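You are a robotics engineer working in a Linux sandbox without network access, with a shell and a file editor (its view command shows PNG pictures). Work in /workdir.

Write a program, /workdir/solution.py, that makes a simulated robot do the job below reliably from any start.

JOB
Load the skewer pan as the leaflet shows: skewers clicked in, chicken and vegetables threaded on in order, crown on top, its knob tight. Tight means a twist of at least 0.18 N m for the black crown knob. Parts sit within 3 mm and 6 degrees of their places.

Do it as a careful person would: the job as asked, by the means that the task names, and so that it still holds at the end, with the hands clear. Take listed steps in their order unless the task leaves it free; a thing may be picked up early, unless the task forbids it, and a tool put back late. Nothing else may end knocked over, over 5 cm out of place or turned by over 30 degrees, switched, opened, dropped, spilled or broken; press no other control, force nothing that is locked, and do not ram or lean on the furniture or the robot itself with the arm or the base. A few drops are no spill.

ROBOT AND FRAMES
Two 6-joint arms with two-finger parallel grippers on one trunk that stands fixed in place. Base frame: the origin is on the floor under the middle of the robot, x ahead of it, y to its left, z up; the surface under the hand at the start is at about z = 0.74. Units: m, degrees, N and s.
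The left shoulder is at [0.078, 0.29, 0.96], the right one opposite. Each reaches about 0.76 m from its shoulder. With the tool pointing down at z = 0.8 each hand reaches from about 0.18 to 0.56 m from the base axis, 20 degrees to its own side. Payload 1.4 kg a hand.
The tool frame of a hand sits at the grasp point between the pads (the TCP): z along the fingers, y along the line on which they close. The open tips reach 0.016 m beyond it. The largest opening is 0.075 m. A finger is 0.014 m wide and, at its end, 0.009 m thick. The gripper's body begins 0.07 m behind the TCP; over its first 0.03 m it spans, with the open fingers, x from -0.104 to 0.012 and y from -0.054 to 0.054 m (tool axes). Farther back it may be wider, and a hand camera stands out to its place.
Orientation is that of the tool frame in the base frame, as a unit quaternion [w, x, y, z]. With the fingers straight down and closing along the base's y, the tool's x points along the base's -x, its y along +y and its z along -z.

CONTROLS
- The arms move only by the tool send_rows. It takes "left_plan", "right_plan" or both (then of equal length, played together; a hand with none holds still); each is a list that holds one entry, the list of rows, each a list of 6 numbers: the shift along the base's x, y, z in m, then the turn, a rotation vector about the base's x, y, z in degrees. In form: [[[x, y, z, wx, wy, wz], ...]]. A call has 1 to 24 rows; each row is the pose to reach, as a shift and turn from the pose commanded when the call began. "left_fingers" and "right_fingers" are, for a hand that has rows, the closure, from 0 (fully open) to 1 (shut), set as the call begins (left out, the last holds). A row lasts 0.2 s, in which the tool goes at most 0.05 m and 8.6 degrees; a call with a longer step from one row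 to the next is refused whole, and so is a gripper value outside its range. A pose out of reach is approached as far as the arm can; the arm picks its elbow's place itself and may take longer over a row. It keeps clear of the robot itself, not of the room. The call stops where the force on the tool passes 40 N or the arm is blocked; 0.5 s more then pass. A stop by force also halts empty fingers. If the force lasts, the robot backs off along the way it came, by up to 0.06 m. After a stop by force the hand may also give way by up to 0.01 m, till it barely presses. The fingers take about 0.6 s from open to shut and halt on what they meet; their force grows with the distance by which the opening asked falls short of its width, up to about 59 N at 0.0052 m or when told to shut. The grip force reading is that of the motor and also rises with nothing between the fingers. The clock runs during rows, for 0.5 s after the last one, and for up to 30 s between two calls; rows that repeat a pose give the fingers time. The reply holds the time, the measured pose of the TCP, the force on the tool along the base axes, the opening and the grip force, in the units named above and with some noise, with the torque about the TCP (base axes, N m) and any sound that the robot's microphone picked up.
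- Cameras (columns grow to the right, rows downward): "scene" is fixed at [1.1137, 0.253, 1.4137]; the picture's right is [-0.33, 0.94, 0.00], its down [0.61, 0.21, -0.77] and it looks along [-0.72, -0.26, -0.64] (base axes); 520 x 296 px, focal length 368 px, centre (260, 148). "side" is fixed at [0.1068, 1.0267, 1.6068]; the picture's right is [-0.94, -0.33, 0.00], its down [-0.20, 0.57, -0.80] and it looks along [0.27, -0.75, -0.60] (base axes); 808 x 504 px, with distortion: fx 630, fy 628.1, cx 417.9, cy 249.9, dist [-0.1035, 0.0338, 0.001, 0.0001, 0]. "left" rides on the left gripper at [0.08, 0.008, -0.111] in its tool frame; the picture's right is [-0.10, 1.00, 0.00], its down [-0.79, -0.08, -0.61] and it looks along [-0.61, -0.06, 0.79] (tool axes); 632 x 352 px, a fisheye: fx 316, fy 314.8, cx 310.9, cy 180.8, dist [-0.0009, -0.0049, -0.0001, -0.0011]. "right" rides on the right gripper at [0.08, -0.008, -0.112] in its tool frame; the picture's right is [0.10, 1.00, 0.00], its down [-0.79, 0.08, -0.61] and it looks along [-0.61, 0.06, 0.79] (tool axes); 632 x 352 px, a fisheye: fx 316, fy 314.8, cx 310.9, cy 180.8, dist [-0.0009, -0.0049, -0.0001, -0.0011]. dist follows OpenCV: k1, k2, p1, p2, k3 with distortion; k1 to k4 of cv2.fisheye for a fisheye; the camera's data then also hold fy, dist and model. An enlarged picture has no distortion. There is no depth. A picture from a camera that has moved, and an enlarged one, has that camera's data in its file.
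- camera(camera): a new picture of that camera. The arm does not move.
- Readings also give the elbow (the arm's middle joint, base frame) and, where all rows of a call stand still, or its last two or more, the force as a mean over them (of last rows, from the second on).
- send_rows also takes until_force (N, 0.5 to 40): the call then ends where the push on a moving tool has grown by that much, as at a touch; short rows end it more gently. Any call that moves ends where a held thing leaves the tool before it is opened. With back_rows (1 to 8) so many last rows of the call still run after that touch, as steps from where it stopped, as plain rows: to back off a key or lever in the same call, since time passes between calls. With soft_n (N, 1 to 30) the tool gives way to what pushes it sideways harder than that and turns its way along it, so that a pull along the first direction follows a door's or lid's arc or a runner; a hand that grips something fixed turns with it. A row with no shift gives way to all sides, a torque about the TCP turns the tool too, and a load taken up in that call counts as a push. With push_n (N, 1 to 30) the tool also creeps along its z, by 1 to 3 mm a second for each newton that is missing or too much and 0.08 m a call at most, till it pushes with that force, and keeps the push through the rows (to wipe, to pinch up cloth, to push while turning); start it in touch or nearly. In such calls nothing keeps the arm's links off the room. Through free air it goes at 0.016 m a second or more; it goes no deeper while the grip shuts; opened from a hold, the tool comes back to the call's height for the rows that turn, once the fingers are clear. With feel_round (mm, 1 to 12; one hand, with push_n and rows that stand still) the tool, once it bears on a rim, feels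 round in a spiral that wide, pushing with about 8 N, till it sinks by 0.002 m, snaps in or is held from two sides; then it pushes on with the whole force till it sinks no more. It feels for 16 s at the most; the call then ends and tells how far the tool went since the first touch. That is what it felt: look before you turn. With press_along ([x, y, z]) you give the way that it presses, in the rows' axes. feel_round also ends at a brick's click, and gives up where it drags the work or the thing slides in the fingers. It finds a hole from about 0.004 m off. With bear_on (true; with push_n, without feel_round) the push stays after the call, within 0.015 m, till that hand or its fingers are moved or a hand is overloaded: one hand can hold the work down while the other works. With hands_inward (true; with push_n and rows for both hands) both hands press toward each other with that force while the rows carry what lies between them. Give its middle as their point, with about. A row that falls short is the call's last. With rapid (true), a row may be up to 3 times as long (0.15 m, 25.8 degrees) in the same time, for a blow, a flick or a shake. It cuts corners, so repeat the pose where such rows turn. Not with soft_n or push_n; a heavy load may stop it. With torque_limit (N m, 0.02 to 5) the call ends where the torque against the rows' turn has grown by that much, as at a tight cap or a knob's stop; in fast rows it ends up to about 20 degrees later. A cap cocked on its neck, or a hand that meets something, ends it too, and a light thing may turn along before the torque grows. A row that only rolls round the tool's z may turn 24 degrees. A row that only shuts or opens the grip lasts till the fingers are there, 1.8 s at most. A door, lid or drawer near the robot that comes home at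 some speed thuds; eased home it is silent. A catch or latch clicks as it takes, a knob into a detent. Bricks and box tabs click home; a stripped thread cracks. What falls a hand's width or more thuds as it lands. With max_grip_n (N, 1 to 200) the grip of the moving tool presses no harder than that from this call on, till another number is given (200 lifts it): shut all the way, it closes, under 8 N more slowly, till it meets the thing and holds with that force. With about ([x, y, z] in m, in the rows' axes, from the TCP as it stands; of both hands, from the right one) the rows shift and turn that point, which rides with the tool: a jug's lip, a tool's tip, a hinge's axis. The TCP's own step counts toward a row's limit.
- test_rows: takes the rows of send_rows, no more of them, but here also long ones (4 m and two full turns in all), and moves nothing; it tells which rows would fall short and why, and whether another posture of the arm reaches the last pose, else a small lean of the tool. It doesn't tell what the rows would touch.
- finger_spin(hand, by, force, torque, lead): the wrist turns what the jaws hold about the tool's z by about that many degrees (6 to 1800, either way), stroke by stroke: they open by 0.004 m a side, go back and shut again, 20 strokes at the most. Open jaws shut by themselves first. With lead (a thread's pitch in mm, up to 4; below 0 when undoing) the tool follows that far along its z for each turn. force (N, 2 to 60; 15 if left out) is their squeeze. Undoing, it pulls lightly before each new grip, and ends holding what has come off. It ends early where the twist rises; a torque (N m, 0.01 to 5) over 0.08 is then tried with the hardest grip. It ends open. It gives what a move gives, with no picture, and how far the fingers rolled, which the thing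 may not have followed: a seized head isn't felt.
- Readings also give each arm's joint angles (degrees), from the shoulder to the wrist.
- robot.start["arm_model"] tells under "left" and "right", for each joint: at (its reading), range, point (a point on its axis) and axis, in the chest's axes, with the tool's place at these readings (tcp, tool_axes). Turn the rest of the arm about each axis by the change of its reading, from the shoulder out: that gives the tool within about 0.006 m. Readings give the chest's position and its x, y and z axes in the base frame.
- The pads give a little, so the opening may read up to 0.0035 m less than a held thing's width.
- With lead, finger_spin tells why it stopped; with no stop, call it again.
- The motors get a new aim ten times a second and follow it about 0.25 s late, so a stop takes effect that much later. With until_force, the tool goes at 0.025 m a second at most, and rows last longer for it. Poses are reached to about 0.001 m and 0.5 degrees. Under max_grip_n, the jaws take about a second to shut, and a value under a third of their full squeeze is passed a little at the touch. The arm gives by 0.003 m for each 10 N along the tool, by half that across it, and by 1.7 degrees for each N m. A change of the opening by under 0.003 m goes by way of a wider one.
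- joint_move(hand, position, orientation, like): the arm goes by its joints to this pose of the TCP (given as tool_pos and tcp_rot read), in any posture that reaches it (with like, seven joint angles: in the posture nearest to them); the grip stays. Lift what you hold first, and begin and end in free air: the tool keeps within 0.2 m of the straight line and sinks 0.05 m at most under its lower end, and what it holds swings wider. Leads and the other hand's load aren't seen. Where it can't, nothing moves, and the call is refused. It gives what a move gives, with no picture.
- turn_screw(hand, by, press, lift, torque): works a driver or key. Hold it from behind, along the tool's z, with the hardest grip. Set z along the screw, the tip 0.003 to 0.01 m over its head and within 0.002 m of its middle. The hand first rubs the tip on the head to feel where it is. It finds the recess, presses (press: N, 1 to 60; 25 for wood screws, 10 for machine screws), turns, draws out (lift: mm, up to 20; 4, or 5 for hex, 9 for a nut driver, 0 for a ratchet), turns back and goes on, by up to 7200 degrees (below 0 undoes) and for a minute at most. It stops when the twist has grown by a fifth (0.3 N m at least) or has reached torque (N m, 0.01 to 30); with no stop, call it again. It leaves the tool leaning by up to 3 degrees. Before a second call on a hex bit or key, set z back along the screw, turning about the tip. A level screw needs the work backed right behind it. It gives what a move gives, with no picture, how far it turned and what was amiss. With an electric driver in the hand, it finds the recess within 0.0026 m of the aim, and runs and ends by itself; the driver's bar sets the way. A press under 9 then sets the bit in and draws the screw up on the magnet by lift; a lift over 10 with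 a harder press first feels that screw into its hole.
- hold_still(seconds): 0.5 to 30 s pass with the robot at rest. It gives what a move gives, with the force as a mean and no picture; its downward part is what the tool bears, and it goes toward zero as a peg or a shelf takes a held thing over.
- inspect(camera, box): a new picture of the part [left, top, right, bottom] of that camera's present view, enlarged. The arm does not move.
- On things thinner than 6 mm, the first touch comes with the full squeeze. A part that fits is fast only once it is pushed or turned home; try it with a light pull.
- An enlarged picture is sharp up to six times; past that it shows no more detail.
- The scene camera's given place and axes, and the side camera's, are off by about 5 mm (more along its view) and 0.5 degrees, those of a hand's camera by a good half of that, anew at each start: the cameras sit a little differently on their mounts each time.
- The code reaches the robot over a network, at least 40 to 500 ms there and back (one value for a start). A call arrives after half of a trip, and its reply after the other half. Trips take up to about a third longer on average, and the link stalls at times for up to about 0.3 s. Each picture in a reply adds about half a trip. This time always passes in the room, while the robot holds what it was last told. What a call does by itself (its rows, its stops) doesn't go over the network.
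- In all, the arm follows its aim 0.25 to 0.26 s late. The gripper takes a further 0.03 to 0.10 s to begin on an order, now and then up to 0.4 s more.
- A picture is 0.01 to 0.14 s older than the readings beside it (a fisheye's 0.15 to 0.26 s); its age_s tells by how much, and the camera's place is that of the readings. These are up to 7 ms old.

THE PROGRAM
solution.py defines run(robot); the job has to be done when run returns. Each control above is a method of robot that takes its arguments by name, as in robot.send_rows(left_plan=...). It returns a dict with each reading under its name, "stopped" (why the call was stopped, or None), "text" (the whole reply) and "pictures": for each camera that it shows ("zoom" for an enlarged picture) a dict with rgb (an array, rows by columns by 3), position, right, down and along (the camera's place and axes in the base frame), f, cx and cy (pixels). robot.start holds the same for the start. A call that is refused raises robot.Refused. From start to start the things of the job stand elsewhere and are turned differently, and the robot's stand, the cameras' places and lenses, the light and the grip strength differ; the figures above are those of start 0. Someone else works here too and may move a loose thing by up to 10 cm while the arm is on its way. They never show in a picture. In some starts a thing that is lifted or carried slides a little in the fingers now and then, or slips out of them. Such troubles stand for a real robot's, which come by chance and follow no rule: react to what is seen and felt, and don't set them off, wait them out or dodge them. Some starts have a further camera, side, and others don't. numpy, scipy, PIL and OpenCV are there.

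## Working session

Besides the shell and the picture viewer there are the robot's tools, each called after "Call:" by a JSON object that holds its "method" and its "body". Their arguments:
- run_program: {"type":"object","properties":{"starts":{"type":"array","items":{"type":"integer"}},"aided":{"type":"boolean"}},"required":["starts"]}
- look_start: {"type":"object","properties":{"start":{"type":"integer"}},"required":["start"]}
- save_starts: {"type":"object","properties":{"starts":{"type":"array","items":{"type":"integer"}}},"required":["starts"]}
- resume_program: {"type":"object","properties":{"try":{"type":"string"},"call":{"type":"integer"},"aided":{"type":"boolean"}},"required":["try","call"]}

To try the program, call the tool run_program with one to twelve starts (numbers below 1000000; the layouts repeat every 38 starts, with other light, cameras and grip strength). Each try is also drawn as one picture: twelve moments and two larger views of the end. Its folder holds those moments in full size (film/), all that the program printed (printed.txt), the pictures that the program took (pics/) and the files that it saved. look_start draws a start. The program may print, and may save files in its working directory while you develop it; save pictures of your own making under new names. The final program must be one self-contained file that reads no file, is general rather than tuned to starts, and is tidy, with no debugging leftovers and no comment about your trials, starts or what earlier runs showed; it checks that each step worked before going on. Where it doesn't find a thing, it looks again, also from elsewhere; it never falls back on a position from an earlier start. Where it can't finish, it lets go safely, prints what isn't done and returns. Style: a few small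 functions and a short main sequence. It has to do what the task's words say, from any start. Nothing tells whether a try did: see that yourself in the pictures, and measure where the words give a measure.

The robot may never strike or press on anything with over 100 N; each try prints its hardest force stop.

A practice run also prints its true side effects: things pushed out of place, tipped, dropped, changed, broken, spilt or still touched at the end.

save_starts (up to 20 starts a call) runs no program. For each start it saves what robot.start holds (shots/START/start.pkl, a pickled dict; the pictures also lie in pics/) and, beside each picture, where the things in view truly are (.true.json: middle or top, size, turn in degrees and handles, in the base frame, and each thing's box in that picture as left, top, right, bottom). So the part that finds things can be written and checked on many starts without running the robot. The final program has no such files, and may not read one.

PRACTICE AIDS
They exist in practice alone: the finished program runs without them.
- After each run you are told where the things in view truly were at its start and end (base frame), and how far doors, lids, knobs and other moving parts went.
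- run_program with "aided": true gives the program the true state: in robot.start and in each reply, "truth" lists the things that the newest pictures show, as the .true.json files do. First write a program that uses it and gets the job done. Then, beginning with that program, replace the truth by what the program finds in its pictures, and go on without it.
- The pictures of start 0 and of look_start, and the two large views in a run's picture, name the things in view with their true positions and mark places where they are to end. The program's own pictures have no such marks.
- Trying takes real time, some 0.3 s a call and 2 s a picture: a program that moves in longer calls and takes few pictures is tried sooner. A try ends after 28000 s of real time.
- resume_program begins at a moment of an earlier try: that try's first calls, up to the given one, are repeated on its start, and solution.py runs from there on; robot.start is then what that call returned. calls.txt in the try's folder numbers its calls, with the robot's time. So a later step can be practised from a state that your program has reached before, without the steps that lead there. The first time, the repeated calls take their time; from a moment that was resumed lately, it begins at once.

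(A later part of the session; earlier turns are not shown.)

View /workdir/pics/m.png

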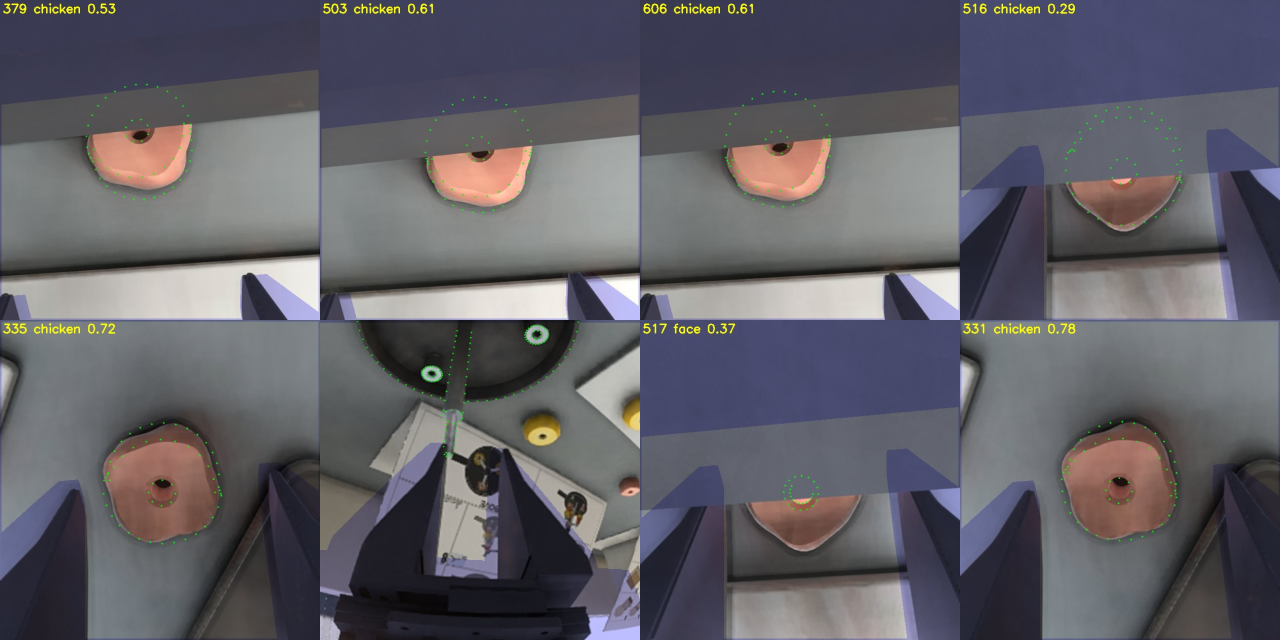

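```bash
cd /workdir; ls; wc -l src/*.py; cat mk.sh; cat src/a_base.py src/b_view.py src/c_arm.py
```

```text
a.log
b.log
bm.py
bm2.py
cls0.py
cls1.py
cls2.py
ctx.sh
dev.py
e1.py
e2.py
e3.py
e4.py
e5.py
e6.py
e7.py
e8.py
exp.py
exp2.py
exp3.py
exp4.py
exp_fr.py
food.pkl
g3.py
g4.py
g5.py
g6.py
k4.py
k5.py
k6.py
k7.py
k8.py
kd.pkl
lg.sh
mk.sh
mkset.py
mont.py
mv.py
o.py
o1.txt
o2.txt
old
old_arm.py
old_vis.py
p1.py
pics
runs
s1.py
s2.py
s3.py
s4.py
s5.py
s6.py
s7.py
set.pkl
setA.pkl
setB.pkl
shots
simplan.py
solution.py
src
src_029
st1.py
st2.py
start0
sub.py
t1.py
t_pm.py
tm.py
   85 src/a_base.py
  133 src/b_view.py
  214 src/c_arm.py
  176 src/d_shapes.py
   80 src/dbg.py
   85 src/e_find.py
  144 src/f_search.py
  247 src/g_plan.py
  250 src/h_move.py
  130 src/i_survey.py
  309 src/j_steps.py
 1853 total
#!/bin/bash
cd /workdir; cat src/[a-z]_*.py src/dbg.py ${1:-exp.py} > solution.py; python -c "import ast;ast.parse(open('solution.py').read())"
"""Loads the skewer pan: skewers, four layers of food, crown and knob."""
import re
from collections import Counter
from copy import copy
from functools import lru_cache
from itertools import islice, product, takewhile

import cv2
import numpy as np
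from scipy.spatial import Delaunay
from scipy.spatial.transform import Rotation

UP = np.array([0.0, 0.0, 1.0])
FLAT = np.array([1.0, 1.0, 0.0])
TABLE = 0.74
# Front face, underside and top of the beam that carries the arms.
BEAM = (0.14, 0.8, 0.86)


class Trouble(Exception):
    """A step did not work."""


# ---------------------------------------------------------------- geometry

def turn(vector):
    """Rotation matrix of a rotation vector in radians."""
    return cv2.Rodrigues(np.asarray(vector, float))[0]


def turn_of(matrix):
    """Rotation vector in radians of a rotation matrix."""
    return Rotation.from_matrix(matrix).as_rotvec()


def spin(degrees):
    """Rotation about the vertical."""
    return turn(UP * np.radians(degrees))


def length(vector):
    return np.linalg.norm(vector, axis=-1)


def unit(vector):
    return vector / (length(vector)[..., None] + 1e-12)


def bearing(vector):
    return np.degrees(np.arctan2(vector[1], vector[0]))


def towards(degrees):
    """Level unit vectors at these bearings."""
    angle = np.radians(degrees)
    return np.stack([np.cos(angle), np.sin(angle), 0 * angle], -1)


def at_height(point, height):
    return point * FLAT + height * UP


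def attitude(heading, lean):
    """Tool axes with the fingers down, leaning towards the heading; the camera is behind them."""
    return spin(heading) @ turn([0, np.radians(180 - lean), 0])


def swung(axis, pos, rot, degrees):
    """A pose turned about the vertical through a point."""
    return axis + spin(degrees) @ (pos - axis), spin(degrees) @ rot


def lean_of(rot):
    return np.degrees(np.arcsin(-rot[2, 0]))


def way_out(rot):
    """The step of unit height by which a hand leaves its work: up, or backwards if it leans in under the beam."""
    return rot[:, 2] / rot[2, 2] if lean_of(rot) < 0 else UP


def slopes_of(function, x, step=1e-5):
    """A function's value and its numerical Jacobian, the parameters along the last axis."""
    value = function(x)
    return value, np.stack([(function(x + step * way) - value) / step for way in np.eye(len(x))], -1)


# ---------------------------------------------------------------- pictures

def sample(image, pixels):
    """Interpolated image values; zero outside."""
    flat = pixels.reshape(-1, 2).astype(np.float32)
    padded = np.resize(flat, (-(-len(flat) // 1024), 1024, 2))
    values = cv2.remap(image, padded, None, cv2.INTER_LINEAR)
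    return values.reshape(-1, *image.shape[2:])[:len(flat)].reshape(*pixels.shape[:-1], *image.shape[2:])


class View:
    """A hand camera's picture. Its axes are the columns right, down and along."""

    def __init__(self, picture, pos, axes):
        self.rgb, self.pos, self.axes = np.asarray(picture["rgb"]), pos, axes
        self.f = np.array([picture["f"], picture.get("fy", picture["f"])])
        self.centre = np.array([picture["cx"], picture["cy"]]) - 0.5
        self.fisheye = [*picture["dist"][::-1], 1] if picture.get("model") == "fisheye" else None
        self.clear = np.pad(np.ones(np.array(self.rgb.shape[:2]) - 6, np.float32), 3)
        self.gradients = {}

    def project(self, local):
        if self.fisheye is None:
            return local[..., :2] / np.maximum(local[..., 2:], 1e-3) * self.f + self.centre
        angle = np.arctan2(length(local[..., :2]), local[..., 2])[..., None]
        return unit(local[..., :2]) * angle * np.polyval(self.fisheye, angle ** 2) * self.f + self.centre

    def pixels(self, points):
        return self.project((points - self.pos) @ self.axes)

    def point(self, pixels, height):
        """Where the pixels' rays meet a level plane."""
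        flat = (np.asarray(pixels, float) - self.centre) / self.f
        off = length(flat)[..., None] + 1e-9
        depth = 1 + 0 * off if self.fisheye is None else off / np.tan(off / np.polyval(self.fisheye, off ** 2))
        rays = unit(np.concatenate([flat, depth], -1)) @ self.axes.T
        return self.pos + rays * (height - self.pos[2]) / np.minimum(rays[..., 2:], -1e-3)

    def shows(self, point):
        return sample(self.clear, self.pixels(point[None]))[0] > 0.5

    def hide(self, corners):
        """Leave out the part of the picture that a convex body covers."""
        share = np.linspace(0, 1, 6)[:, None, None, None]
        pixels = self.pixels(corners * share + corners[:, None] * (1 - share)).reshape(-1, 2)
        cv2.fillConvexPoly(self.clear, cv2.convexHull(np.clip(pixels, -9999, 9999).astype(np.int32)), 0)

    def outline(self, edges):
        """Pixels and normals of edge samples, each a point and a tangent."""
        pixels = self.pixels(edges[..., 0, :])
        way = self.pixels(edges[..., 0, :] + 1e-4 * edges[..., 1, :]) - pixels
        return pixels, unit(way[..., ::-1] * [1, -1])

    def contrast(self, pixels, normals, blur):
        """Between 0 and 1: how clearly the colour changes across each normal and not along the edge."""
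        if blur not in self.gradients:
            soft = cv2.GaussianBlur(np.sqrt(self.rgb.astype(np.float32) * 128), (0, 0), blur)
            self.gradients[blur] = [cv2.Sobel(soft, -1, dx, 1 - dx) * np.float32(0.2 * np.hypot(blur, 1))
                                    for dx in (1, 0)]
        gx, gy = (sample(image, pixels) for image in self.gradients[blur])
        nx, ny = normals[..., :1].astype(np.float32), normals[..., 1:].astype(np.float32)
        across = np.maximum(length(gx * nx + gy * ny) - length(gy * nx - gx * ny), 0)
        return across / (across + 10) * sample(self.clear, pixels)

    def nearest_edges(self, pixels, normals, reach):
        """For each sample the distance along its normal to the best edge within reach, and a weight."""
        offsets = np.linspace(-reach, reach, 25)
        found = self.contrast(pixels[:, None] + offsets[:, None] * normals[:, None], normals[:, None],
                              max(0.8, round(reach / 5)))
        middle = found[:, 1:-1]
        peaks = np.where((middle >= found[:, :-2]) & (middle > found[:, 2:]), middle, 0)
        rows, best = np.arange(len(pixels)), np.argmax(peaks * np.exp(-(offsets[1:-1] / reach) ** 2), 1)
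        a, b, c = (found[rows, best + k] for k in range(3))
        offset = offsets[best + 1] + reach / 24 * np.clip((a - c) / np.minimum(a - 2 * b + c, -1e-6), -1, 1)
        return offset, np.clip(peaks[rows, best] / 0.3 - 0.3, 0, 1) * (sample(self.clear, pixels) > 0.5)


def fit(view, shape, place, mean, cov, detail=0.00025):
    """Kalman update of parameters by the edges of a shape.

    place(x) gives the shape's position and axes in the view's frame, shape(eye) its edge samples as seen from
    there, which are good to about detail. Returns the parameters, their covariance and the share of the visible outline that lies on edges.
    """
    def outline(x):
        pos, rot = place(x)
        edges = shape((view.pos - pos) @ rot)
        pixels, normals = view.outline(edges @ rot.T + [pos, 0 * pos])
        return pixels, normals, slopes_of(lambda y: view.pixels(edges[:, 0] @ place(y)[1].T + place(y)[0]), x)[1]

    x, prior = mean, np.linalg.inv(cov)
    pixels, normals, slopes = outline(x)
    grain = max(0.6, detail * view.f[0] / length(place(x)[0] - view.pos))
    seen = sample(view.clear, pixels) > 0.5
    if seen.sum() < 12:
        return mean, cov, 0.0
    shift = slopes[seen].mean(0)
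    spread = shift @ cov @ shift.T + np.eye(2)
    far = min(3 * np.sqrt(spread.max()), 60 * grain)
    grid = np.mgrid[-far:far:2.5 * grain, -far:far:2.5 * grain].reshape(2, -1).T
    odds = np.sum(grid @ np.linalg.inv(spread) * grid, 1)
    score = view.contrast(pixels + grid[odds < 12, None], normals, round(2.5 * grain)).mean(1)
    x = x + cov @ shift.T @ np.linalg.solve(spread, grid[odds < 12][np.argmax(score * (1 - 0.015 * odds[odds < 12]))])
    for reach in np.array([12, 9, 6, 4, 3, 3]) * grain:
        pixels, normals, slopes = outline(x)
        offset, weight = view.nearest_edges(pixels, normals, reach)
        slopes, step = np.einsum("nk,nkp->np", normals, slopes), 0 * x
        for _ in range(5):
            trust = weight / (1 + (4 * (offset - slopes @ step) / reach) ** 2) / (2 * grain) ** 2
            known = prior + slopes.T * trust @ slopes
            step = np.linalg.solve(known, slopes.T @ (trust * offset) + prior @ (mean - x))
        x = x + step
    hits = np.sum(weight * (np.abs(offset - slopes @ step) < 1.3 * grain))
    return x, np.linalg.inv(known), hits / max(sample(view.clear, pixels).sum(), 25)


def ring(centre, radius, count, first=0.0, last=360.0):
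    """Edge samples of a level arc."""
    out = towards(first + (last - first) * (np.arange(count) + 0.5) / count)
    return np.stack([centre + radius * out, np.cross(UP, out)], 1)


def line(first, last, count):
    first, last = np.array(first, float), np.array(last, float)
    share = (np.arange(count)[:, None] + 0.5) / count
    return np.stack([first + share * (last - first), 0 * share + unit(last - first)], 1)


def flanks(eye, axis, profile, count):
    """Edge samples of both sides of an upright rod or cone; profile is two pairs of radius and height."""
    side = unit(np.cross(UP, axis - eye))
    return np.vstack([line(*[axis + way * r * side + z * UP for r, z in profile], count) for way in (-1, 1)])


# ---------------------------------------------------------------- arms

JOINTS = [0, 1, 3, 4, 5, 6]
FRICTION = np.array([0.38, 1.35, 1.05, 1.2, 1.0, 0.8])
BACKLASH = np.array([0.18, 0.08, 0.05, 0.12, 0.17, 0.2])
STIFFNESS = np.radians([80, 80, 80, 10, 10, 10])
SLACK = np.array([0.5, 0, 0, 0, 1, 1])
OPENING, PADS = 0.075, 0.008


def finger(side, gap):
    """Corners of a finger in the tool frame, with a small margin."""
    corners = np.array([[0.005, -0.001, 0.021], [-0.005, -0.001, 0.021], [0.005, 0.006, 0.021],
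                        [0.012, -0.001, -0.07], [0.012, 0.03, -0.055], [-0.06, -0.001, -0.06],
                        [-0.06, 0.02, -0.06], [0.012, 0.03, -0.07]])
    return (corners + [0, gap / 2, 0]) * [1, side, 1]


def eased(path):
    """The path without its first point, with a long last step drawn out."""
    shares = [0.6, 0.9] if np.abs(path[-1] - path[-2]).max() > 2.5 else []
    return path[1:-1] + [path[-2] + share * (path[-1] - path[-2]) for share in shares] + path[-1:]


class Arm:
    """One arm, with what has been learnt about how its true pose differs from its readings.

    state: joint offsets (6), shift of the base (3), shift and turn of the camera on its mount (6), and the
    pan's x, y and turn, which is the landmark for all of these.
    """

    def __init__(self, robot, side):
        self.robot, self.side, self.heard, self.held = robot, side, [], None
        model, chest = robot.start["arm_model"][side], np.array(robot.start["chest position"])
        self.axes, self.points = unit(np.array(model["axis"])[JOINTS]), np.array(model["point"])[JOINTS] + chest
        self.zero, self.limits = np.array(model["at"])[JOINTS], np.array(model["range"])[JOINTS].T
        self.zero_tool = np.array(model["tcp"]) + chest, Rotation.from_matrix(np.array(model["tool_axes"]).T).as_matrix()
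        self.limits[0, 2] = 28
        self.base = self.points[0] * FLAT
        self.note(robot.start)
        self.aim, self.way, self.skew, self.opening = self.q.copy(), np.zeros(6), np.zeros(6), OPENING
        self.friction, self.doubt, self.lag, self.calibrated = FRICTION.copy(), np.ones(6), np.zeros(6), False
        self.lens = picture = robot.start["pictures"][side]
        pos, rot, _ = self.forward(self.q)
        axes = Rotation.from_matrix(np.column_stack([picture[key] for key in ("right", "down", "along")]))
        self.mount = (np.array(picture["position"]) - pos) @ rot, rot.T @ axes.as_matrix()
        self.state = np.zeros(18)
        self.middle = self.solve(self.base * [1, 0.7, 0] + [0.32, 0, 0.92], attitude(0, 0))
        slopes = np.eye(18)
        slopes[6:9, :6] = -self.forward(self.middle)[2][:3] * np.pi / 180
        spread = [0.7, 1.2, 1.8, 2.5, 1.8, 2.5] + [0.004] * 3 + [0.002] * 3 + [0.006] * 3 + [0] * 3
        self.cov = slopes * np.square(spread) @ slopes.T
        self.first_cov = self.cov.copy()

    def note(self, reply):
        self.reply = reply
        self.heard += re.findall("snap|pop", " ".join(re.findall("^heard.*", reply.get("text", ""), re.MULTILINE)))
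        self.q = np.array(reply[self.side + "_joint angles"])[JOINTS]
        self.gap = reply[self.side + "_finger_gap"]

    def expect_pan(self, pos, rot, doubt):
        self.state[15:], self.cov[15:], self.cov[:, 15:] = [*pos[:2], bearing(rot[:, 0])], 0, 0
        self.cov[15:, 15:] = np.diag([doubt, doubt, 1 + 100 * doubt]) ** 2

    def forward(self, q):
        """Tool position, tool axes and Jacobian at joint angles q, as the readings have them."""
        rot, shift, axes, points = np.eye(3), np.zeros(3), [], []
        for axis, point, angle in zip(self.axes, self.points, np.radians(q - self.zero)):
            axes.append(rot @ axis)
            points.append(rot @ point + shift)
            step = turn(axis * angle)
            shift, rot = shift + rot @ (point - step @ point), rot @ step
        pos = rot @ self.zero_tool[0] + shift
        return pos, rot @ self.zero_tool[1], np.hstack([np.cross(axes, pos - points), axes]).T

    def links(self):
        """Best guess of the true joint angles."""
        return self.q - BACKLASH * self.way + self.state[:6] + self.skew

    def pose(self, q=None):
        pos, rot, _ = self.forward(self.links() if q is None else q)
        return pos + self.state[6:9], rot

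    def camera(self, state, q):
        pos, rot, _ = self.forward(q + state[:6])
        return pos + state[6:9] + rot @ (self.mount[0] + state[9:12]), rot @ turn(state[12:15]) @ self.mount[1]

    def solve(self, pos, rot, q=None, margin=6.0):
        """True joint angles for a pose, or None if it is out of reach."""
        q, limits = self.links() if q is None else q, self.limits + self.state[:6] + [[margin], [-margin]]
        for _ in range(16):
            at, axes, jacobian = self.forward(q)
            error = np.r_[pos - self.state[6:9] - at, turn_of(rot @ axes.T)]
            if np.abs(error).max() < 5e-5:
                return q
            step = np.degrees(np.linalg.solve(jacobian.T @ jacobian + 1e-6 * np.eye(6), jacobian.T @ error))
            q, last = np.clip(q + step * min(1, 25 / np.abs(step).max()), *limits), q
            if np.abs(q - last).max() < 0.02 * min(25, np.abs(step).max()):
                break
        return None

    def send(self, aims, **options):
        """Play joint aims as rows, split up as the limits of a row and a call require."""
        rows, aims = [self.aim], list(aims)
        while aims:
            (p0, r0, _), (p1, r1, _) = self.forward(rows[-1]), self.forward(aims[0])
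            if length(p1 - p0) > 0.049 or np.degrees(length(turn_of(r1 @ r0.T))) > 8.4:
                aims.insert(0, (rows[-1] + aims[0]) / 2)
            else:
                rows.append(aims.pop(0))
        for first in range(1, len(rows), 24):
            pos, rot, _ = self.forward(self.aim)
            poses = [self.forward(q) for q in rows[first:first + 24]]
            options[self.side + "_plan"] = [[[*(p - pos), *np.degrees(turn_of(r @ rot.T))] for p, r, _ in poses]]
            options[self.side + "_fingers"] = float(np.clip(1 - self.opening / OPENING, 0, 1))
            self.note(self.robot.send_rows(**options))
            self.aim = rows[first:first + 24][-1]
            if self.reply["stopped"]:
                self.resume()
                raise Trouble("the %s arm was stopped: %s" % (self.side, self.reply["stopped"]))
            if "out of reach" in self.reply["text"]:
                trace_arm(self, "REACH %s" % np.array(rows[first:first + 24])[:, 2])
                self.doubt = np.full(6, 30.0)

    def resume(self):
        """Take up control again after a move that the robot has steered or ended by itself."""
        self.aim, self.doubt = self.q.copy(), np.full(6, 30.0)

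    def lead(self, q):
        """How far each motor's aim must be ahead of its reading to keep it moving; more under a load."""
        load = 1 + np.array([0, 2.2, 0, 0, 0, 0]) * (length((self.forward(q)[0] - self.base) * FLAT) - 0.45)
        return self.friction * load * self.way

    def follow(self, path, push=0.0, free=True, **options):
        """Pass through true joint angles, pushing down with a force; a free move teaches the friction."""
        aims, at, aim, run = [], self.links(), self.aim, np.zeros(6)
        self.lag = self.lag * (not free)
        for q in path:
            moves = ((q - at) * self.way > 0.02) | (np.abs(q - at) > 0.12)
            way = np.where(moves, np.sign(q - at), self.way)
            run = run * (way == self.way) + np.abs(q - at) * moves
            self.way, at = way, np.where(moves, q, at)
            wanted = at - self.state[:6] - self.skew + BACKLASH * way + self.lead(q) + self.lag
            aim = np.where(moves | (not free), wanted, aim)
            aims.append(aim - push * self.forward(q)[2][2] / STIFFNESS)
        before = self.q
        self.send(aims + aims[-1:], **options)
        if free:
            moved = (run > 0.5) & (np.abs(self.q - before) > 0.3) | (self.doubt > 5) & (run > 3)
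            miss = (self.aim - self.q - self.lead(self.q)) * moved
            gain = self.doubt / (self.doubt + 2)
            self.aim = self.aim - gain * miss
            self.friction += 0.12 * np.clip(miss * (1 - gain), -0.4, 0.4) * self.way
            self.doubt = self.doubt * (1 - gain * moved) + 0.06

    def swing(self, *stations):
        """Go through joint angles by the joints, slowing down at the end."""
        path = [self.links()]
        for q in stations:
            count = int(np.abs(q - path[-1]).max() / 6.5) + 1
            path += list(np.linspace(path[-1], q, count + 1)[1:])
        self.skew = np.zeros(6)
        self.follow(eased(path))

    def straight(self, pos, rot, step=0.035, start=None):
        """Joint angles along a straight line."""
        q = self.links() if start is None else start
        p0, r0, _ = self.forward(q)
        p0, swing, path = p0 + self.state[6:9], turn_of(rot @ r0.T), []
        count = int(max(length(pos - p0) / step, np.degrees(length(swing)) / 6.5)) + 1
        for share in np.arange(1, count + 1) / count:
            q = self.solve(p0 + (pos - p0) * share, turn(swing * share) @ r0, q, margin=0.0)
            if q is None:
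                raise Trouble("the %s arm does not reach %s" % (self.side, np.round(pos, 2)))
            path.append(q)
        return path

    def go(self, pos, rot, step=0.035, **options):
        self.follow(eased([self.links()] + self.straight(pos, rot, step)), **options)

    def lower(self, pos, rot):
        """Come down on a pose, each time in the same way, and learn by how much the joints then fall short."""
        *path, top = self.straight(pos + way_out(rot) * 0.02, rot)
        path += [top - SLACK, top] + self.straight(pos, rot, 0.0042, top)
        self.follow(path, free=False)
        self.lag = np.clip(self.lag + 0.6 * (path[-1] - self.links()), -1, 1)

    def grip(self, opening, **options):
        self.opening = opening
        self.send([self.aim], **options)

    def view(self, picture):
        view = View(picture, *self.camera(self.state, self.links() - self.state[:6]))
        pos, rot = self.pose()
        body = np.array([[x, y, z] for x in (-0.06, 0.014) for y in (-0.055, 0.055) for z in (-0.064, -0.1)])
        for corners in finger(1, self.gap), finger(-1, self.gap), body:
            view.hide(corners @ rot.T + pos)
        for height in BEAM[1:]:
            if view.pos[2] > height:
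                view.clear *= view.point(np.indices(view.clear.shape[::-1]).T, height)[..., 0] > BEAM[0] + 0.005
        return view

    def look(self, point=None, radius=0.03):
        """A new picture; given a point, an enlarged one of what lies within radius of it."""
        if point is None:
            return self.view(self.robot.camera(camera=self.side)["pictures"][self.side])
        whole = self.view(self.lens)
        size = np.array(whole.rgb.shape[1::-1])
        half = np.clip(radius * whole.f[0] / length(point - whole.pos), 50, size[1] / 2)
        middle = np.clip(whole.pixels(point), half, size - half)
        box = [int(value) for value in (*(middle - half), *(middle + half))]
        return self.view(self.robot.inspect(camera=self.side, box=box)["pictures"]["zoom"])
```

```bash
cd /workdir; cat src/d_shapes.py src/e_find.py src/f_search.py
```

```text
# ---------------------------------------------------------------- shapes of the parts

ORIGIN = np.zeros(3)
RIM, SOCKET_TOP, SHOULDER, STUD_TOP = 0.020, 0.0295, 0.135, 0.163
SOCKETS = 0.062 * towards(np.array([-30.0, 90.0, 210.0]))
PAN_DISCS = [(0, 0.1), (0.11, 0.019), (0.13, 0.019), (0.15, 0.019)]
SPIGOT, COLLAR, SKEWER, CONE = 0.019, 0.003, 0.128, 0.012
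BLOCK_TOP, PIECE, HUB, KNOB = 0.029, 0.022, 0.018, 0.024
THREAD = 0.006
BOARD = np.array([0.115, 0.15, 0.01])
BLOCK_HOLES = np.array([[0, -0.045, 0], [0, 0, 0], [0, 0.045, 0]])
# Radius of the cut face, largest radius, and height of the rounding between them.
FOOD = {"squash": (0.0183, 0.0243, 0.007), "courgette": (0.0205, 0.022, 0.0013),
        "chicken": (0.0168, 0.0194, 0.005), "carrot": (0.0155, 0.017, 0.0013)}
# The leaflet's layers from the bottom up, for the sockets in their order.
LAYERS = [("courgette", "squash", "chicken"), ("chicken", "carrot", "courgette"),
          ("carrot", "courgette", "squash"), ("squash", "chicken", "carrot")]


def shifted(edges, by):
    return edges + [by, ORIGIN]


def in_sight(edges, eye, columns):
    """The edge samples that none of the upright cylinders (centre of the top, radius, height) covers."""
    for top, radius, height in columns:
        rays = eye - edges[:, 0]
        share = np.sum((top - edges[:, 0]) * rays * FLAT, 1) / length(rays * FLAT) ** 2
        low, high = ((top[2] - depth - edges[:, 0, 2]) / np.maximum(rays[:, 2], 1e-6) for depth in (height, 0))
        nearest = edges[:, 0] + np.clip(share, np.maximum(low, 0), high)[:, None] * rays
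        edges = edges[(high < 1e-6) | (length((nearest - top) * FLAT) > radius)]
    return edges


def shaft_shape(eye, low=COLLAR):
    return np.vstack([flanks(eye, ORIGIN, [(0.003, low + 0.008), (0.003, SKEWER - CONE)], int((0.125 - low) / 0.007)),
                      flanks(eye, ORIGIN, [(0.003, SKEWER - CONE), (0.0005, SKEWER)], 4)])


def skewer_shape(eye):
    """A skewer, from the underside of its collar."""
    collar = in_sight(ring(UP * COLLAR, 0.011, 30), eye, [(UP * SKEWER, 0.0035, SKEWER)])
    return np.vstack([collar, shaft_shape(eye)])


def rim_shape(eye):
    return ring(UP * RIM, 0.1, 60)


def handle_shape(eye):
    """The pan's handle, which lies along x."""
    corners = np.array([[0.104, 0.013, 0.022], [0.164, 0.013, 0.022], [0.164, -0.013, 0.022], [0.104, -0.013, 0.022]])
    return np.vstack([line(*corners[k:k + 2], 12 - 6 * (k % 2)) for k in range(3)])


def pan_shape(eye, stacks, crowned):
    """The pan with its handle along x; stacks tells for each socket how many pieces it holds, -1 if no skewer."""
    parts, columns = [rim_shape(eye), flanks(eye, ORIGIN, [(0.006, 0.03), (0.006, SHOULDER)], 12)], [(UP * SHOULDER, 0.005, SHOULDER)]
    if crowned:
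        parts.append(shifted(crown_shape(eye - UP * SHOULDER), UP * SHOULDER))
        columns += [(UP * (SHOULDER + HUB), 0.012, HUB), (UP * (SHOULDER + HUB + KNOB), 0.008, KNOB)]
    else:
        parts += [ring(UP * SHOULDER, 0.006, 10), ring(UP * STUD_TOP, 0.002, 6),
                  flanks(eye, ORIGIN, [(0.003, SHOULDER + 0.005), (0.003, STUD_TOP - 0.003)], 5)]
    for socket, count in zip(SOCKETS + UP * SOCKET_TOP, stacks):
        if count < 0:
            parts += [ring(socket, 0.01, 24), ring(socket, 0.0045, 8)]
        elif count == 0:
            parts.append(shifted(skewer_shape(eye - socket), socket))
        else:
            parts.append(shifted(shaft_shape(eye - socket, COLLAR + PIECE * count), socket))
            columns.append((socket + UP * (COLLAR + PIECE * count), 0.025, PIECE * count))
    return in_sight(np.vstack(parts), eye, columns)


def rectangle(corner, count):
    corners = np.array([[1, 1, 1], [-1, 1, 1], [-1, -1, 1], [1, -1, 1]]) * corner
    return np.vstack([line(corners[k - 1], corners[k], int(count * corner[1 - k % 2])) for k in range(4)])


def block_shape(eye):
    return rectangle([0.025, 0.065, BLOCK_TOP], 320)


def board_shape(eye):
    return rectangle(BOARD, 140)


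def crown_shape(eye):
    """The crown with its eyelets where the pan has its sockets."""
    parts = [ring(UP * HUB, 0.0125, 24), ring(UP * HUB, 0.0036, 8)]
    for eyelet in SOCKETS:
        out, level = unit(eyelet), UP * 0.004
        parts += [ring(eyelet + level, 0.009, 12, bearing(out) - 130, bearing(out) + 130), ring(eyelet + level, 0.004, 8)]
        parts += [line(0.016 * out + side, 0.052 * out + side, 6) for side in level + [[1], [-1]] * np.cross(UP, out) * 0.006]
    return in_sight(np.vstack(parts), eye, [(UP * HUB, 0.0125, HUB)])


def knob_shape(eye):
    """The knob's silhouette, with one of its six lobes along x."""
    angles = np.arange(-3.0, 360, 6)
    outline = towards(angles) * (0.01595 + 0.00075 * np.cos(np.radians(6 * angles)))[:, None]
    edges = np.vstack([line(first, last, 1) for first, last in zip(outline, outline[1:])])
    edges[:, 0, 2] = KNOB - 0.0106 * (edges[:, 0] @ (eye * FLAT) > 0.0003)
    neck = in_sight(ring(ORIGIN, 0.0082, 8, bearing(eye) - 60, bearing(eye) + 60), eye, [(UP * KNOB, 0.017, 0.0106)])
    return np.vstack([edges, neck])


def face_shape(eye, kind):
    """The exact edges of a piece of food on the side towards the eye: its hole, and its cut face if that is round."""
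    side, middle = np.sign(eye[2] - PIECE / 2), UP * PIECE / 2
    face = middle + side * middle
    bore = ring(face - side * UP * 0.0018, 0.0037, 12, bearing(eye) + 70, bearing(eye) + 290)
    return np.vstack([ring(face, 0.0055, 16), bore] + [ring(face, FOOD[kind][0], 30)] * (kind != "chicken"))


def edge_on(eye):
    """Whether the faces of a piece of food are seen at too flat an angle to be of use."""
    return abs(eye[2] - PIECE / 2) < PIECE / 2 + 0.12 * length(eye)


def food_shape(eye, kind):
    face, belly, rounding = FOOD[kind]
    profile = np.array([[face, PIECE], [belly, PIECE - rounding], [belly, rounding], [face, 0]])
    out, sight = towards(np.arange(0, 360, 12.0)), unit(eye - UP * PIECE / 2)
    normals = unit(out * abs(sight[2]) - np.sign(sight[2]) * np.outer(out @ sight, UP))
    radius, height = profile[np.argmax(np.c_[length(normals * FLAT), normals[:, 2]] @ profile.T, 1)].T
    outline = np.stack([out * radius[:, None] + np.outer(height, UP), unit(np.cross(normals, sight))], 1)
    if edge_on(eye):
        return np.vstack([outline, flanks(eye, ORIGIN, profile[1:3], 7)])
    top = UP * PIECE * (sight[2] > 0)
    return np.vstack([outline, flanks(eye, ORIGIN, profile[1:3], 3), ring(top, 0.0042, 8),
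                      ring(top, face, 12, bearing(eye) - 90, bearing(eye) + 90)])


class Part:
    """A loose part: its kind, the middle of its underside and its axes."""

    def __init__(self, kind, pos, rot=np.eye(3)):
        self.kind, self.pos, self.rot, self.support = kind, pos, rot, 0.0

    def shape(self, eye):
        if self.kind in FOOD:
            return food_shape(eye, self.kind)
        return {"skewer": skewer_shape, "block": block_shape, "board": board_shape, "crown": crown_shape,
                "knob": knob_shape}[self.kind](eye)

    def size(self):
        """Radius and height of what the fingers take hold of."""
        if self.kind in FOOD:
            return FOOD[self.kind][1], PIECE
        return {"skewer": (0.003, SKEWER), "crown": (0.0125, HUB), "knob": (0.016, KNOB)}[self.kind]

    def middle(self):
        return self.pos + self.rot[:, 2] * self.size()[1] / 2

    def tilt(self, rot=np.eye(3)):
        """How far it is from upright, also if turned by rot; food is the same either way up."""
        up = rot[2] @ self.rot[:, 2]
        return np.degrees(np.arccos(min(abs(up) if self.kind in FOOD else up, 1)))

    def extent(self, rot=np.eye(3)):
        """How far it reaches above and below its middle, also if turned by rot."""
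        (radius, height), tilt = self.size(), np.radians(self.tilt(rot))
        return radius * np.sin(tilt) + height / 2 * abs(np.cos(tilt))

    def columns(self):
        """Upright cylinders (centre of the top, radius) that enclose it."""
        if self.kind == "board":
            return []
        if self.kind == "block":
            return [(self.pos + self.rot @ [x, y, BLOCK_TOP], 0.018) for x in (-0.013, 0.013) for y in np.linspace(-0.053, 0.053, 5)]
        columns = [(self.middle() + UP * self.extent(), max(self.size()[0], 0.006))]
        return columns + [(self.pos + UP * 0.004, 0.071)] * (self.kind == "crown")


# ---------------------------------------------------------------- measuring

def sight_pan(job, arm, view, doubt=0.0005):
    """Correct the arm's calibration and the pan's place by a view; tells whether the pan was seen where expected."""
    q = arm.links() - arm.state[:6] - arm.skew

    def place(x):
        pos, axes = arm.camera(x[:18], q + x[18:])
        rot = view.axes @ axes.T
        return view.pos + rot @ (np.r_[x[15:17], TABLE] - pos), rot @ spin(x[17])

    cov = np.diag(np.square([0] * 15 + [doubt, doubt, 400 * doubt] + [0.1] * 6))
    cov[:18, :18] += arm.cov
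    x, cov, support = fit(view, job.pan_shape, place, np.r_[arm.state, np.zeros(6)], cov)
    trace("pan", view, job.pan_shape, *place(x), support)
    if support > 0.33:
        arm.state, arm.skew, arm.cov = x[:18], x[18:], cov[:18, :18]
        view.pos, view.axes = arm.camera(arm.state, q + x[18:])
    return support > 0.33


def locate(view, shape, pos, rot, spread, detail=0.00025):
    """Position, axes and support of a shape near a guess; spread gives the doubt in m and in degrees."""
    def place(x):
        return pos + x[:3], turn(np.radians(x[3:])) @ rot

    x, _, support = fit(view, shape, place, np.zeros(6), np.diag(np.square(spread)), detail)
    return (*place(x), support)


def measure(view, part, shift, tilt):
    """Bring a part's pose up to date, given how far it may be off in m and in degrees; tells whether it was seen."""
    spread = [shift, shift, min(shift, 0.005), tilt, tilt, 0.01]
    if part.kind in FOOD:
        tilts = [np.eye(3)] + [turn(0.4 * towards(angle)) for angle in range(0, 360, 60) if tilt > 10]
        fits = [locate(view, part.shape, part.pos, rot @ part.rot, spread, 0.0008) for rot in tilts]
        pos, rot, support = max(fits, key=lambda found: found[2] - 0.05 * (found is not fits[0]))
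        trace(part.kind, view, part.shape, pos, rot, support)
        if not edge_on((view.pos - pos) @ rot):
            close = locate(view, lambda eye: face_shape(eye, part.kind), pos, rot, [0.0012] * 3 + [3, 3, 0.01])
            trace("face", view, lambda eye: face_shape(eye, part.kind), *close)
            pos, rot, support = *(close[:2] if close[2] > 0.4 else (pos, rot)), (support + close[2]) / 2
    else:
        spread[5] = 0.01 if part.kind == "skewer" else 3 + tilt
        pos, rot, support = locate(view, part.shape, part.pos, part.rot, spread)
        trace(part.kind, view, part.shape, pos, rot, support)
    if support > 0.35:
        part.pos, part.rot, part.support = pos, rot, support
    return support > 0.35


def measure_held(arm, view):
    """Measure how the part sits in the fingers, in which it may have slid or turned, and leave it out of the view."""
    (pos, rot), held = arm.pose(), arm.held
    part, pads = Part(held.kind, pos + rot @ held.pos, rot @ held.rot), pos + PADS * rot[:, 2]
    if not measure(view, part, 0.0015, 2) or part.support < 0.75 * held.support:
        axes = [rot[:, 1]] + [part.rot[:, 2]] * (held.kind in ("crown", "knob"))
        angles = np.arange(-84, 85, 12) if held.kind in FOOD else np.arange(-24, 25, 8)
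        turns = [turn(axis * angle) for axis in axes for angle in np.radians(angles)]
        guesses = [Part(held.kind, pads + change @ (part.pos - pads), change @ part.rot) for change in turns]
        part = max([part] + [guess for guess in guesses if measure(view, guess, 0.004, 4)], key=lambda guess: guess.support)
    if part.support < 0.45:
        raise Trouble("the %s is not seen in the fingers" % held.kind)
    held.pos, held.rot = (part.pos - pos) @ rot, rot.T @ part.rot
    held.support = max(held.support, part.support)
    hide_held(arm, view)


def hide_held(arm, view):
    (pos, rot), held = arm.pose(), arm.held
    radius, height = held.size()
    bodies = [(radius, [UP * -SPIGOT * (held.kind == "skewer"), UP * height])]
    bodies += [(0.011, [ORIGIN, UP * COLLAR])] * (held.kind == "skewer")
    bodies += [(0.009, [ORIGIN, eyelet + UP * 0.004]) for eyelet in SOCKETS if held.kind == "crown"]
    for radius, ends in bodies:
        corners = np.vstack([ring(end, radius + 0.001, 12)[:, 0] for end in ends])
        view.hide((corners @ held.rot.T + held.pos) @ rot.T + pos)


def viewpoint(arm, point, rot, height, above=14):
    """The pose at that height from which the camera sees the point that many degrees above its picture's middle."""
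    lens, sight = rot @ arm.mount[0], rot @ turn([0, np.radians(above - 37.6), 0]) @ UP
    return at_height(point - lens + sight * (height + lens[2] - point[2]) / min(sight[2], -0.3), height), rot


# ---------------------------------------------------------------- searching

CELL = 0.002
# Height of the outline to search for, the turn after which it repeats, and the radius of a close look.
HARDWARE = {"board": (BOARD[2], 180, None), "block": (BLOCK_TOP, 180, 0.08), "crown": (0.004, 120, 0.08),
            "knob": (KNOB, 60, 0.03)}
# Mean and spread of the log ratios red to green and green to blue, on the cut face and at the skin.
TINTS = {"courgette": ([0.03, 0.29, -0.04, 0.34], [0.04, 0.07, 0.05, 0.08]),
         "squash": ([0.1, 0.5, 0.21, 1.0], [0.05, 0.08, 0.06, 0.25]),
         "chicken": ([0.3, 0.11, 0.22, 0.07], [0.08, 0.045, 0.1, 0.08]),
         "carrot": ([0.56, 0.55, 0.28, 0.15], [0.11, 0.16, 0.15, 0.15])}


def blurred(image, width):
    return cv2.blur(image.astype(np.float32), (int(width / CELL) | 1,) * 2)


class Chart:
    """A view redrawn as a map of a level plane, as far as the camera looks down steeply on it."""

    def __init__(self, view, height, reach=0.36):
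        steps = np.arange(-reach, reach, CELL)
        self.points = at_height(view.pos, TABLE + height) + np.stack(np.meshgrid(steps, steps, 0), -1)[:, :, 0]
        pixels = view.pixels(self.points)
        self.clear = sample(view.clear, pixels) * (length((self.points - view.pos) * FLAT) < reach)
        self.rgb, self.height = sample(view.rgb, pixels).astype(np.float32), height
        self.grey = np.median(self.rgb[self.clear > 0.5], 0) + 1
        even = (self.rgb / self.grey).astype(np.float32)
        self.light = even.max(-1)
        self.colour = np.ptp(even, axis=-1) / (self.light + 0.3) * self.clear
        soft = cv2.GaussianBlur(np.sqrt(self.rgb * 128), (0, 0), 0.8)
        self.slopes = [cv2.Sobel(soft, -1, dx, 1 - dx) * 0.25 for dx in (1, 0)]
        self.rough = length(np.dstack(self.slopes))

    def peaks(self, score, least, count):
        """The cells of the highest local maxima."""
        rows, columns = np.nonzero((score >= cv2.dilate(score, np.ones((15, 15)))) & (score > least))
        return sorted(zip(rows, columns), key=lambda cell: -score[cell])[:count]

    def matches(self, shape, period, weight, least):
        """The likeliest poses of a shape that repeats after period degrees, where the weight allows it."""
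        edges, (gx, gy), size, maps = shape(UP + 0.001), self.slopes, len(self.clear), []
        edges = edges[np.abs(edges[:, 0, 2] - self.height) < 0.005]
        for nx, ny, _ in towards(np.arange(90.0, 270, 15)).astype(np.float32):
            across = np.maximum(length(gx * nx + gy * ny) - 1.5 * length(gy * nx - gx * ny), 0)
            maps.append(np.pad(cv2.dilate(across / (across + 8) * self.clear, np.ones((2, 2))), 100))
        best, angles = 0 * self.clear, 0 * self.clear
        for angle in np.arange(0, period, 0.25 / length(edges[:, 0] * FLAT).max()):
            spots, ways = (edges @ spin(angle).T).transpose(1, 2, 0)
            cells = zip(np.rint(bearing(ways) / 15).astype(int) % 12, *np.rint(spots[:2] / CELL).astype(int) + 100)
            score = sum(maps[way][y:y + size, x:x + size] for way, x, y in cells) / len(edges) * np.clip(weight, 0, 1)
            best, angles = np.maximum(best, score), np.where(score > best, angle, angles)
        trace_peaks(self, shape, best)
        return [(at_height(self.points[cell], TABLE), spin(angles[cell])) for cell in self.peaks(best, least, 2)]

    def holes(self):
        """Where there are even, coloured discs with a dark middle."""
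        def around(image, radius):
            return [np.roll(image, tuple(shift), (0, 1))
                    for shift in np.rint(towards(np.arange(0, 360, 30.0))[:, :2] * radius / CELL).astype(int)]

        rim = np.sort(around(cv2.blur(self.light * self.clear, (2, 2)), 0.01), 0)[1]
        depth = (rim - cv2.GaussianBlur(self.light, (0, 0), 0.7)) / (rim + 0.3) * self.clear
        colour = np.mean(around(self.colour, 0.01) + around(self.colour, 0.016), 0)
        return [self.points[cell] for cell in self.peaks(depth * np.minimum(colour / 0.07, 1), 0.24, 14)]


def kind_of(view, top, grey):
    """Which food has its hole at this point, by its colours; None if it is like none."""
    colours = [sample(view.rgb, view.pixels(ring(top - UP * depth, radius, 24)[:, 0]))
               for radius, depth in ((0.0105, 0), (0.02, 0.004))]
    tint = np.median(-np.diff(np.log((np.array(colours) + 1.0) / grey ** 0.8)), 1).ravel()
    odds = {kind: length((tint - mean) / spread) for kind, (mean, spread) in TINTS.items()}
    trace_tint(tint, odds)
    return min(odds, key=odds.get) if min(odds.values()) < 4.5 else None


def spot_pan(job, view, *guesses):
    """The pan's position and, but for a third of a turn, its axes, if it is anywhere in the view."""
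    def shape(eye):
        tops = [(socket + UP * (SOCKET_TOP + COLLAR + PIECE * (count - 1)), LAYERS[count - 1][index])
                for index, (socket, count) in enumerate(zip(SOCKETS, job.stacks)) if count > 0]
        return np.vstack([job.pan_shape(eye)] + [shifted(food_shape(eye - seat, kind), seat) for seat, kind in tops])

    chart, fits = Chart(view, RIM), [(None, None, 0.4)]
    matches = chart.matches(rim_shape, 1, 1.5 * blurred((chart.light < 0.8) * chart.clear, 0.12), 0.22)
    for guess in [pos for pos, _ in matches] + list(guesses):
        pos, rot, support = locate(view, rim_shape, guess, np.eye(3), [0.012, 0.012, 0.008, 2, 2, 0.01])
        if support > 0.25:
            fits += [locate(view, shape, pos, rot @ spin(angle), [0.003] * 3 + [1.5, 1.5, 4])
                     for angle in job.right.state[17] + np.arange(-60, 60, 10)]
    pos, rot, support = max(fits, key=lambda found: found[2])
    if pos is not None: trace("spot", view, shape, pos, rot, support)
    return None if pos is None else (pos, rot)


def spot_food(job, arm, view):
    chart = Chart(view, PIECE + 0.005)
    for top in chart.holes():
        if all(length((part.pos - top) * FLAT) > 0.03 for part in job.loose(*FOOD)):
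            close = arm.look(top, 0.04)
            part = Part(kind_of(close, top, chart.grey), top - UP * PIECE)
            if part.kind and measure(close, part, 0.003, 15) and part.support > 0.55 and part.tilt() < 40:
                job.parts.append(part)


def likeness(job, chart, kind):
    """For each cell, whether the colours and the things already known allow it to be the middle of such a part."""
    if kind == "board":
        return 1.5 * blurred((chart.light > 1.15) * chart.clear, 0.1)
    weight = 8 * blurred(chart.colour, 0.04) - 0.4 if kind == "block" else 1.6 - 10 * blurred(chart.colour, 0.03)
    if kind == "knob":
        weight = np.min([weight, 2.2 - 1.5 * blurred(chart.light, 0.02), 1.8 - blurred(chart.rough, 0.014) / 6], 0)
    return weight * (room_at(chart.points, job.columns(*job.loose(kind))) > 0.008)


def spot_hardware(job, arm, view, kind):
    """Look for a part of which there is one, and keep the most convincing sighting."""
    (height, period, radius), best = HARDWARE[kind], max([0.42] + [part.support for part in job.loose(kind)])
    chart = Chart(view, height)
    for pos, rot in chart.matches(Part(kind, ORIGIN).shape, period, likeness(job, chart, kind), 0.35) if best < 0.7 else []:
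        close = arm.look(pos + UP * height, radius) if radius else view
        for along in (0, -0.02, 0.02) if kind == "block" else (0,):
            part = Part(kind, pos + rot[:, 1] * along, rot)
            measure(close, part, 0.005 if kind == "block" else 0.003, 1)
            part.support *= sample(close.clear, close.pixels(part.shape(UP + 0.001)[:, 0] @ part.rot.T + part.pos)).mean()
            if part.support > best:
                job.parts, best = [other for other in job.parts if other.kind != kind] + [part], part.support


def skewer_at(arm, hole):
    """The skewer that stands in a hole, if one is seen there."""
    part = Part("skewer", hole)
    return part if measure(arm.look(hole + UP * 0.05, 0.08), part, 0.002, 1) and part.support > 0.5 else None


def spot_skewers(job, arm, view):
    for block in job.loose("block") if job.missing()["skewer"] else []:
        for hole in block.pos + BLOCK_HOLES @ block.rot.T + UP * BLOCK_TOP:
            unknown = all(length((other.pos - hole) * FLAT) > 0.025 for other in job.loose("skewer"))
            if unknown and view.shows(hole) and (part := skewer_at(arm, hole)):
                job.parts.append(part)
```

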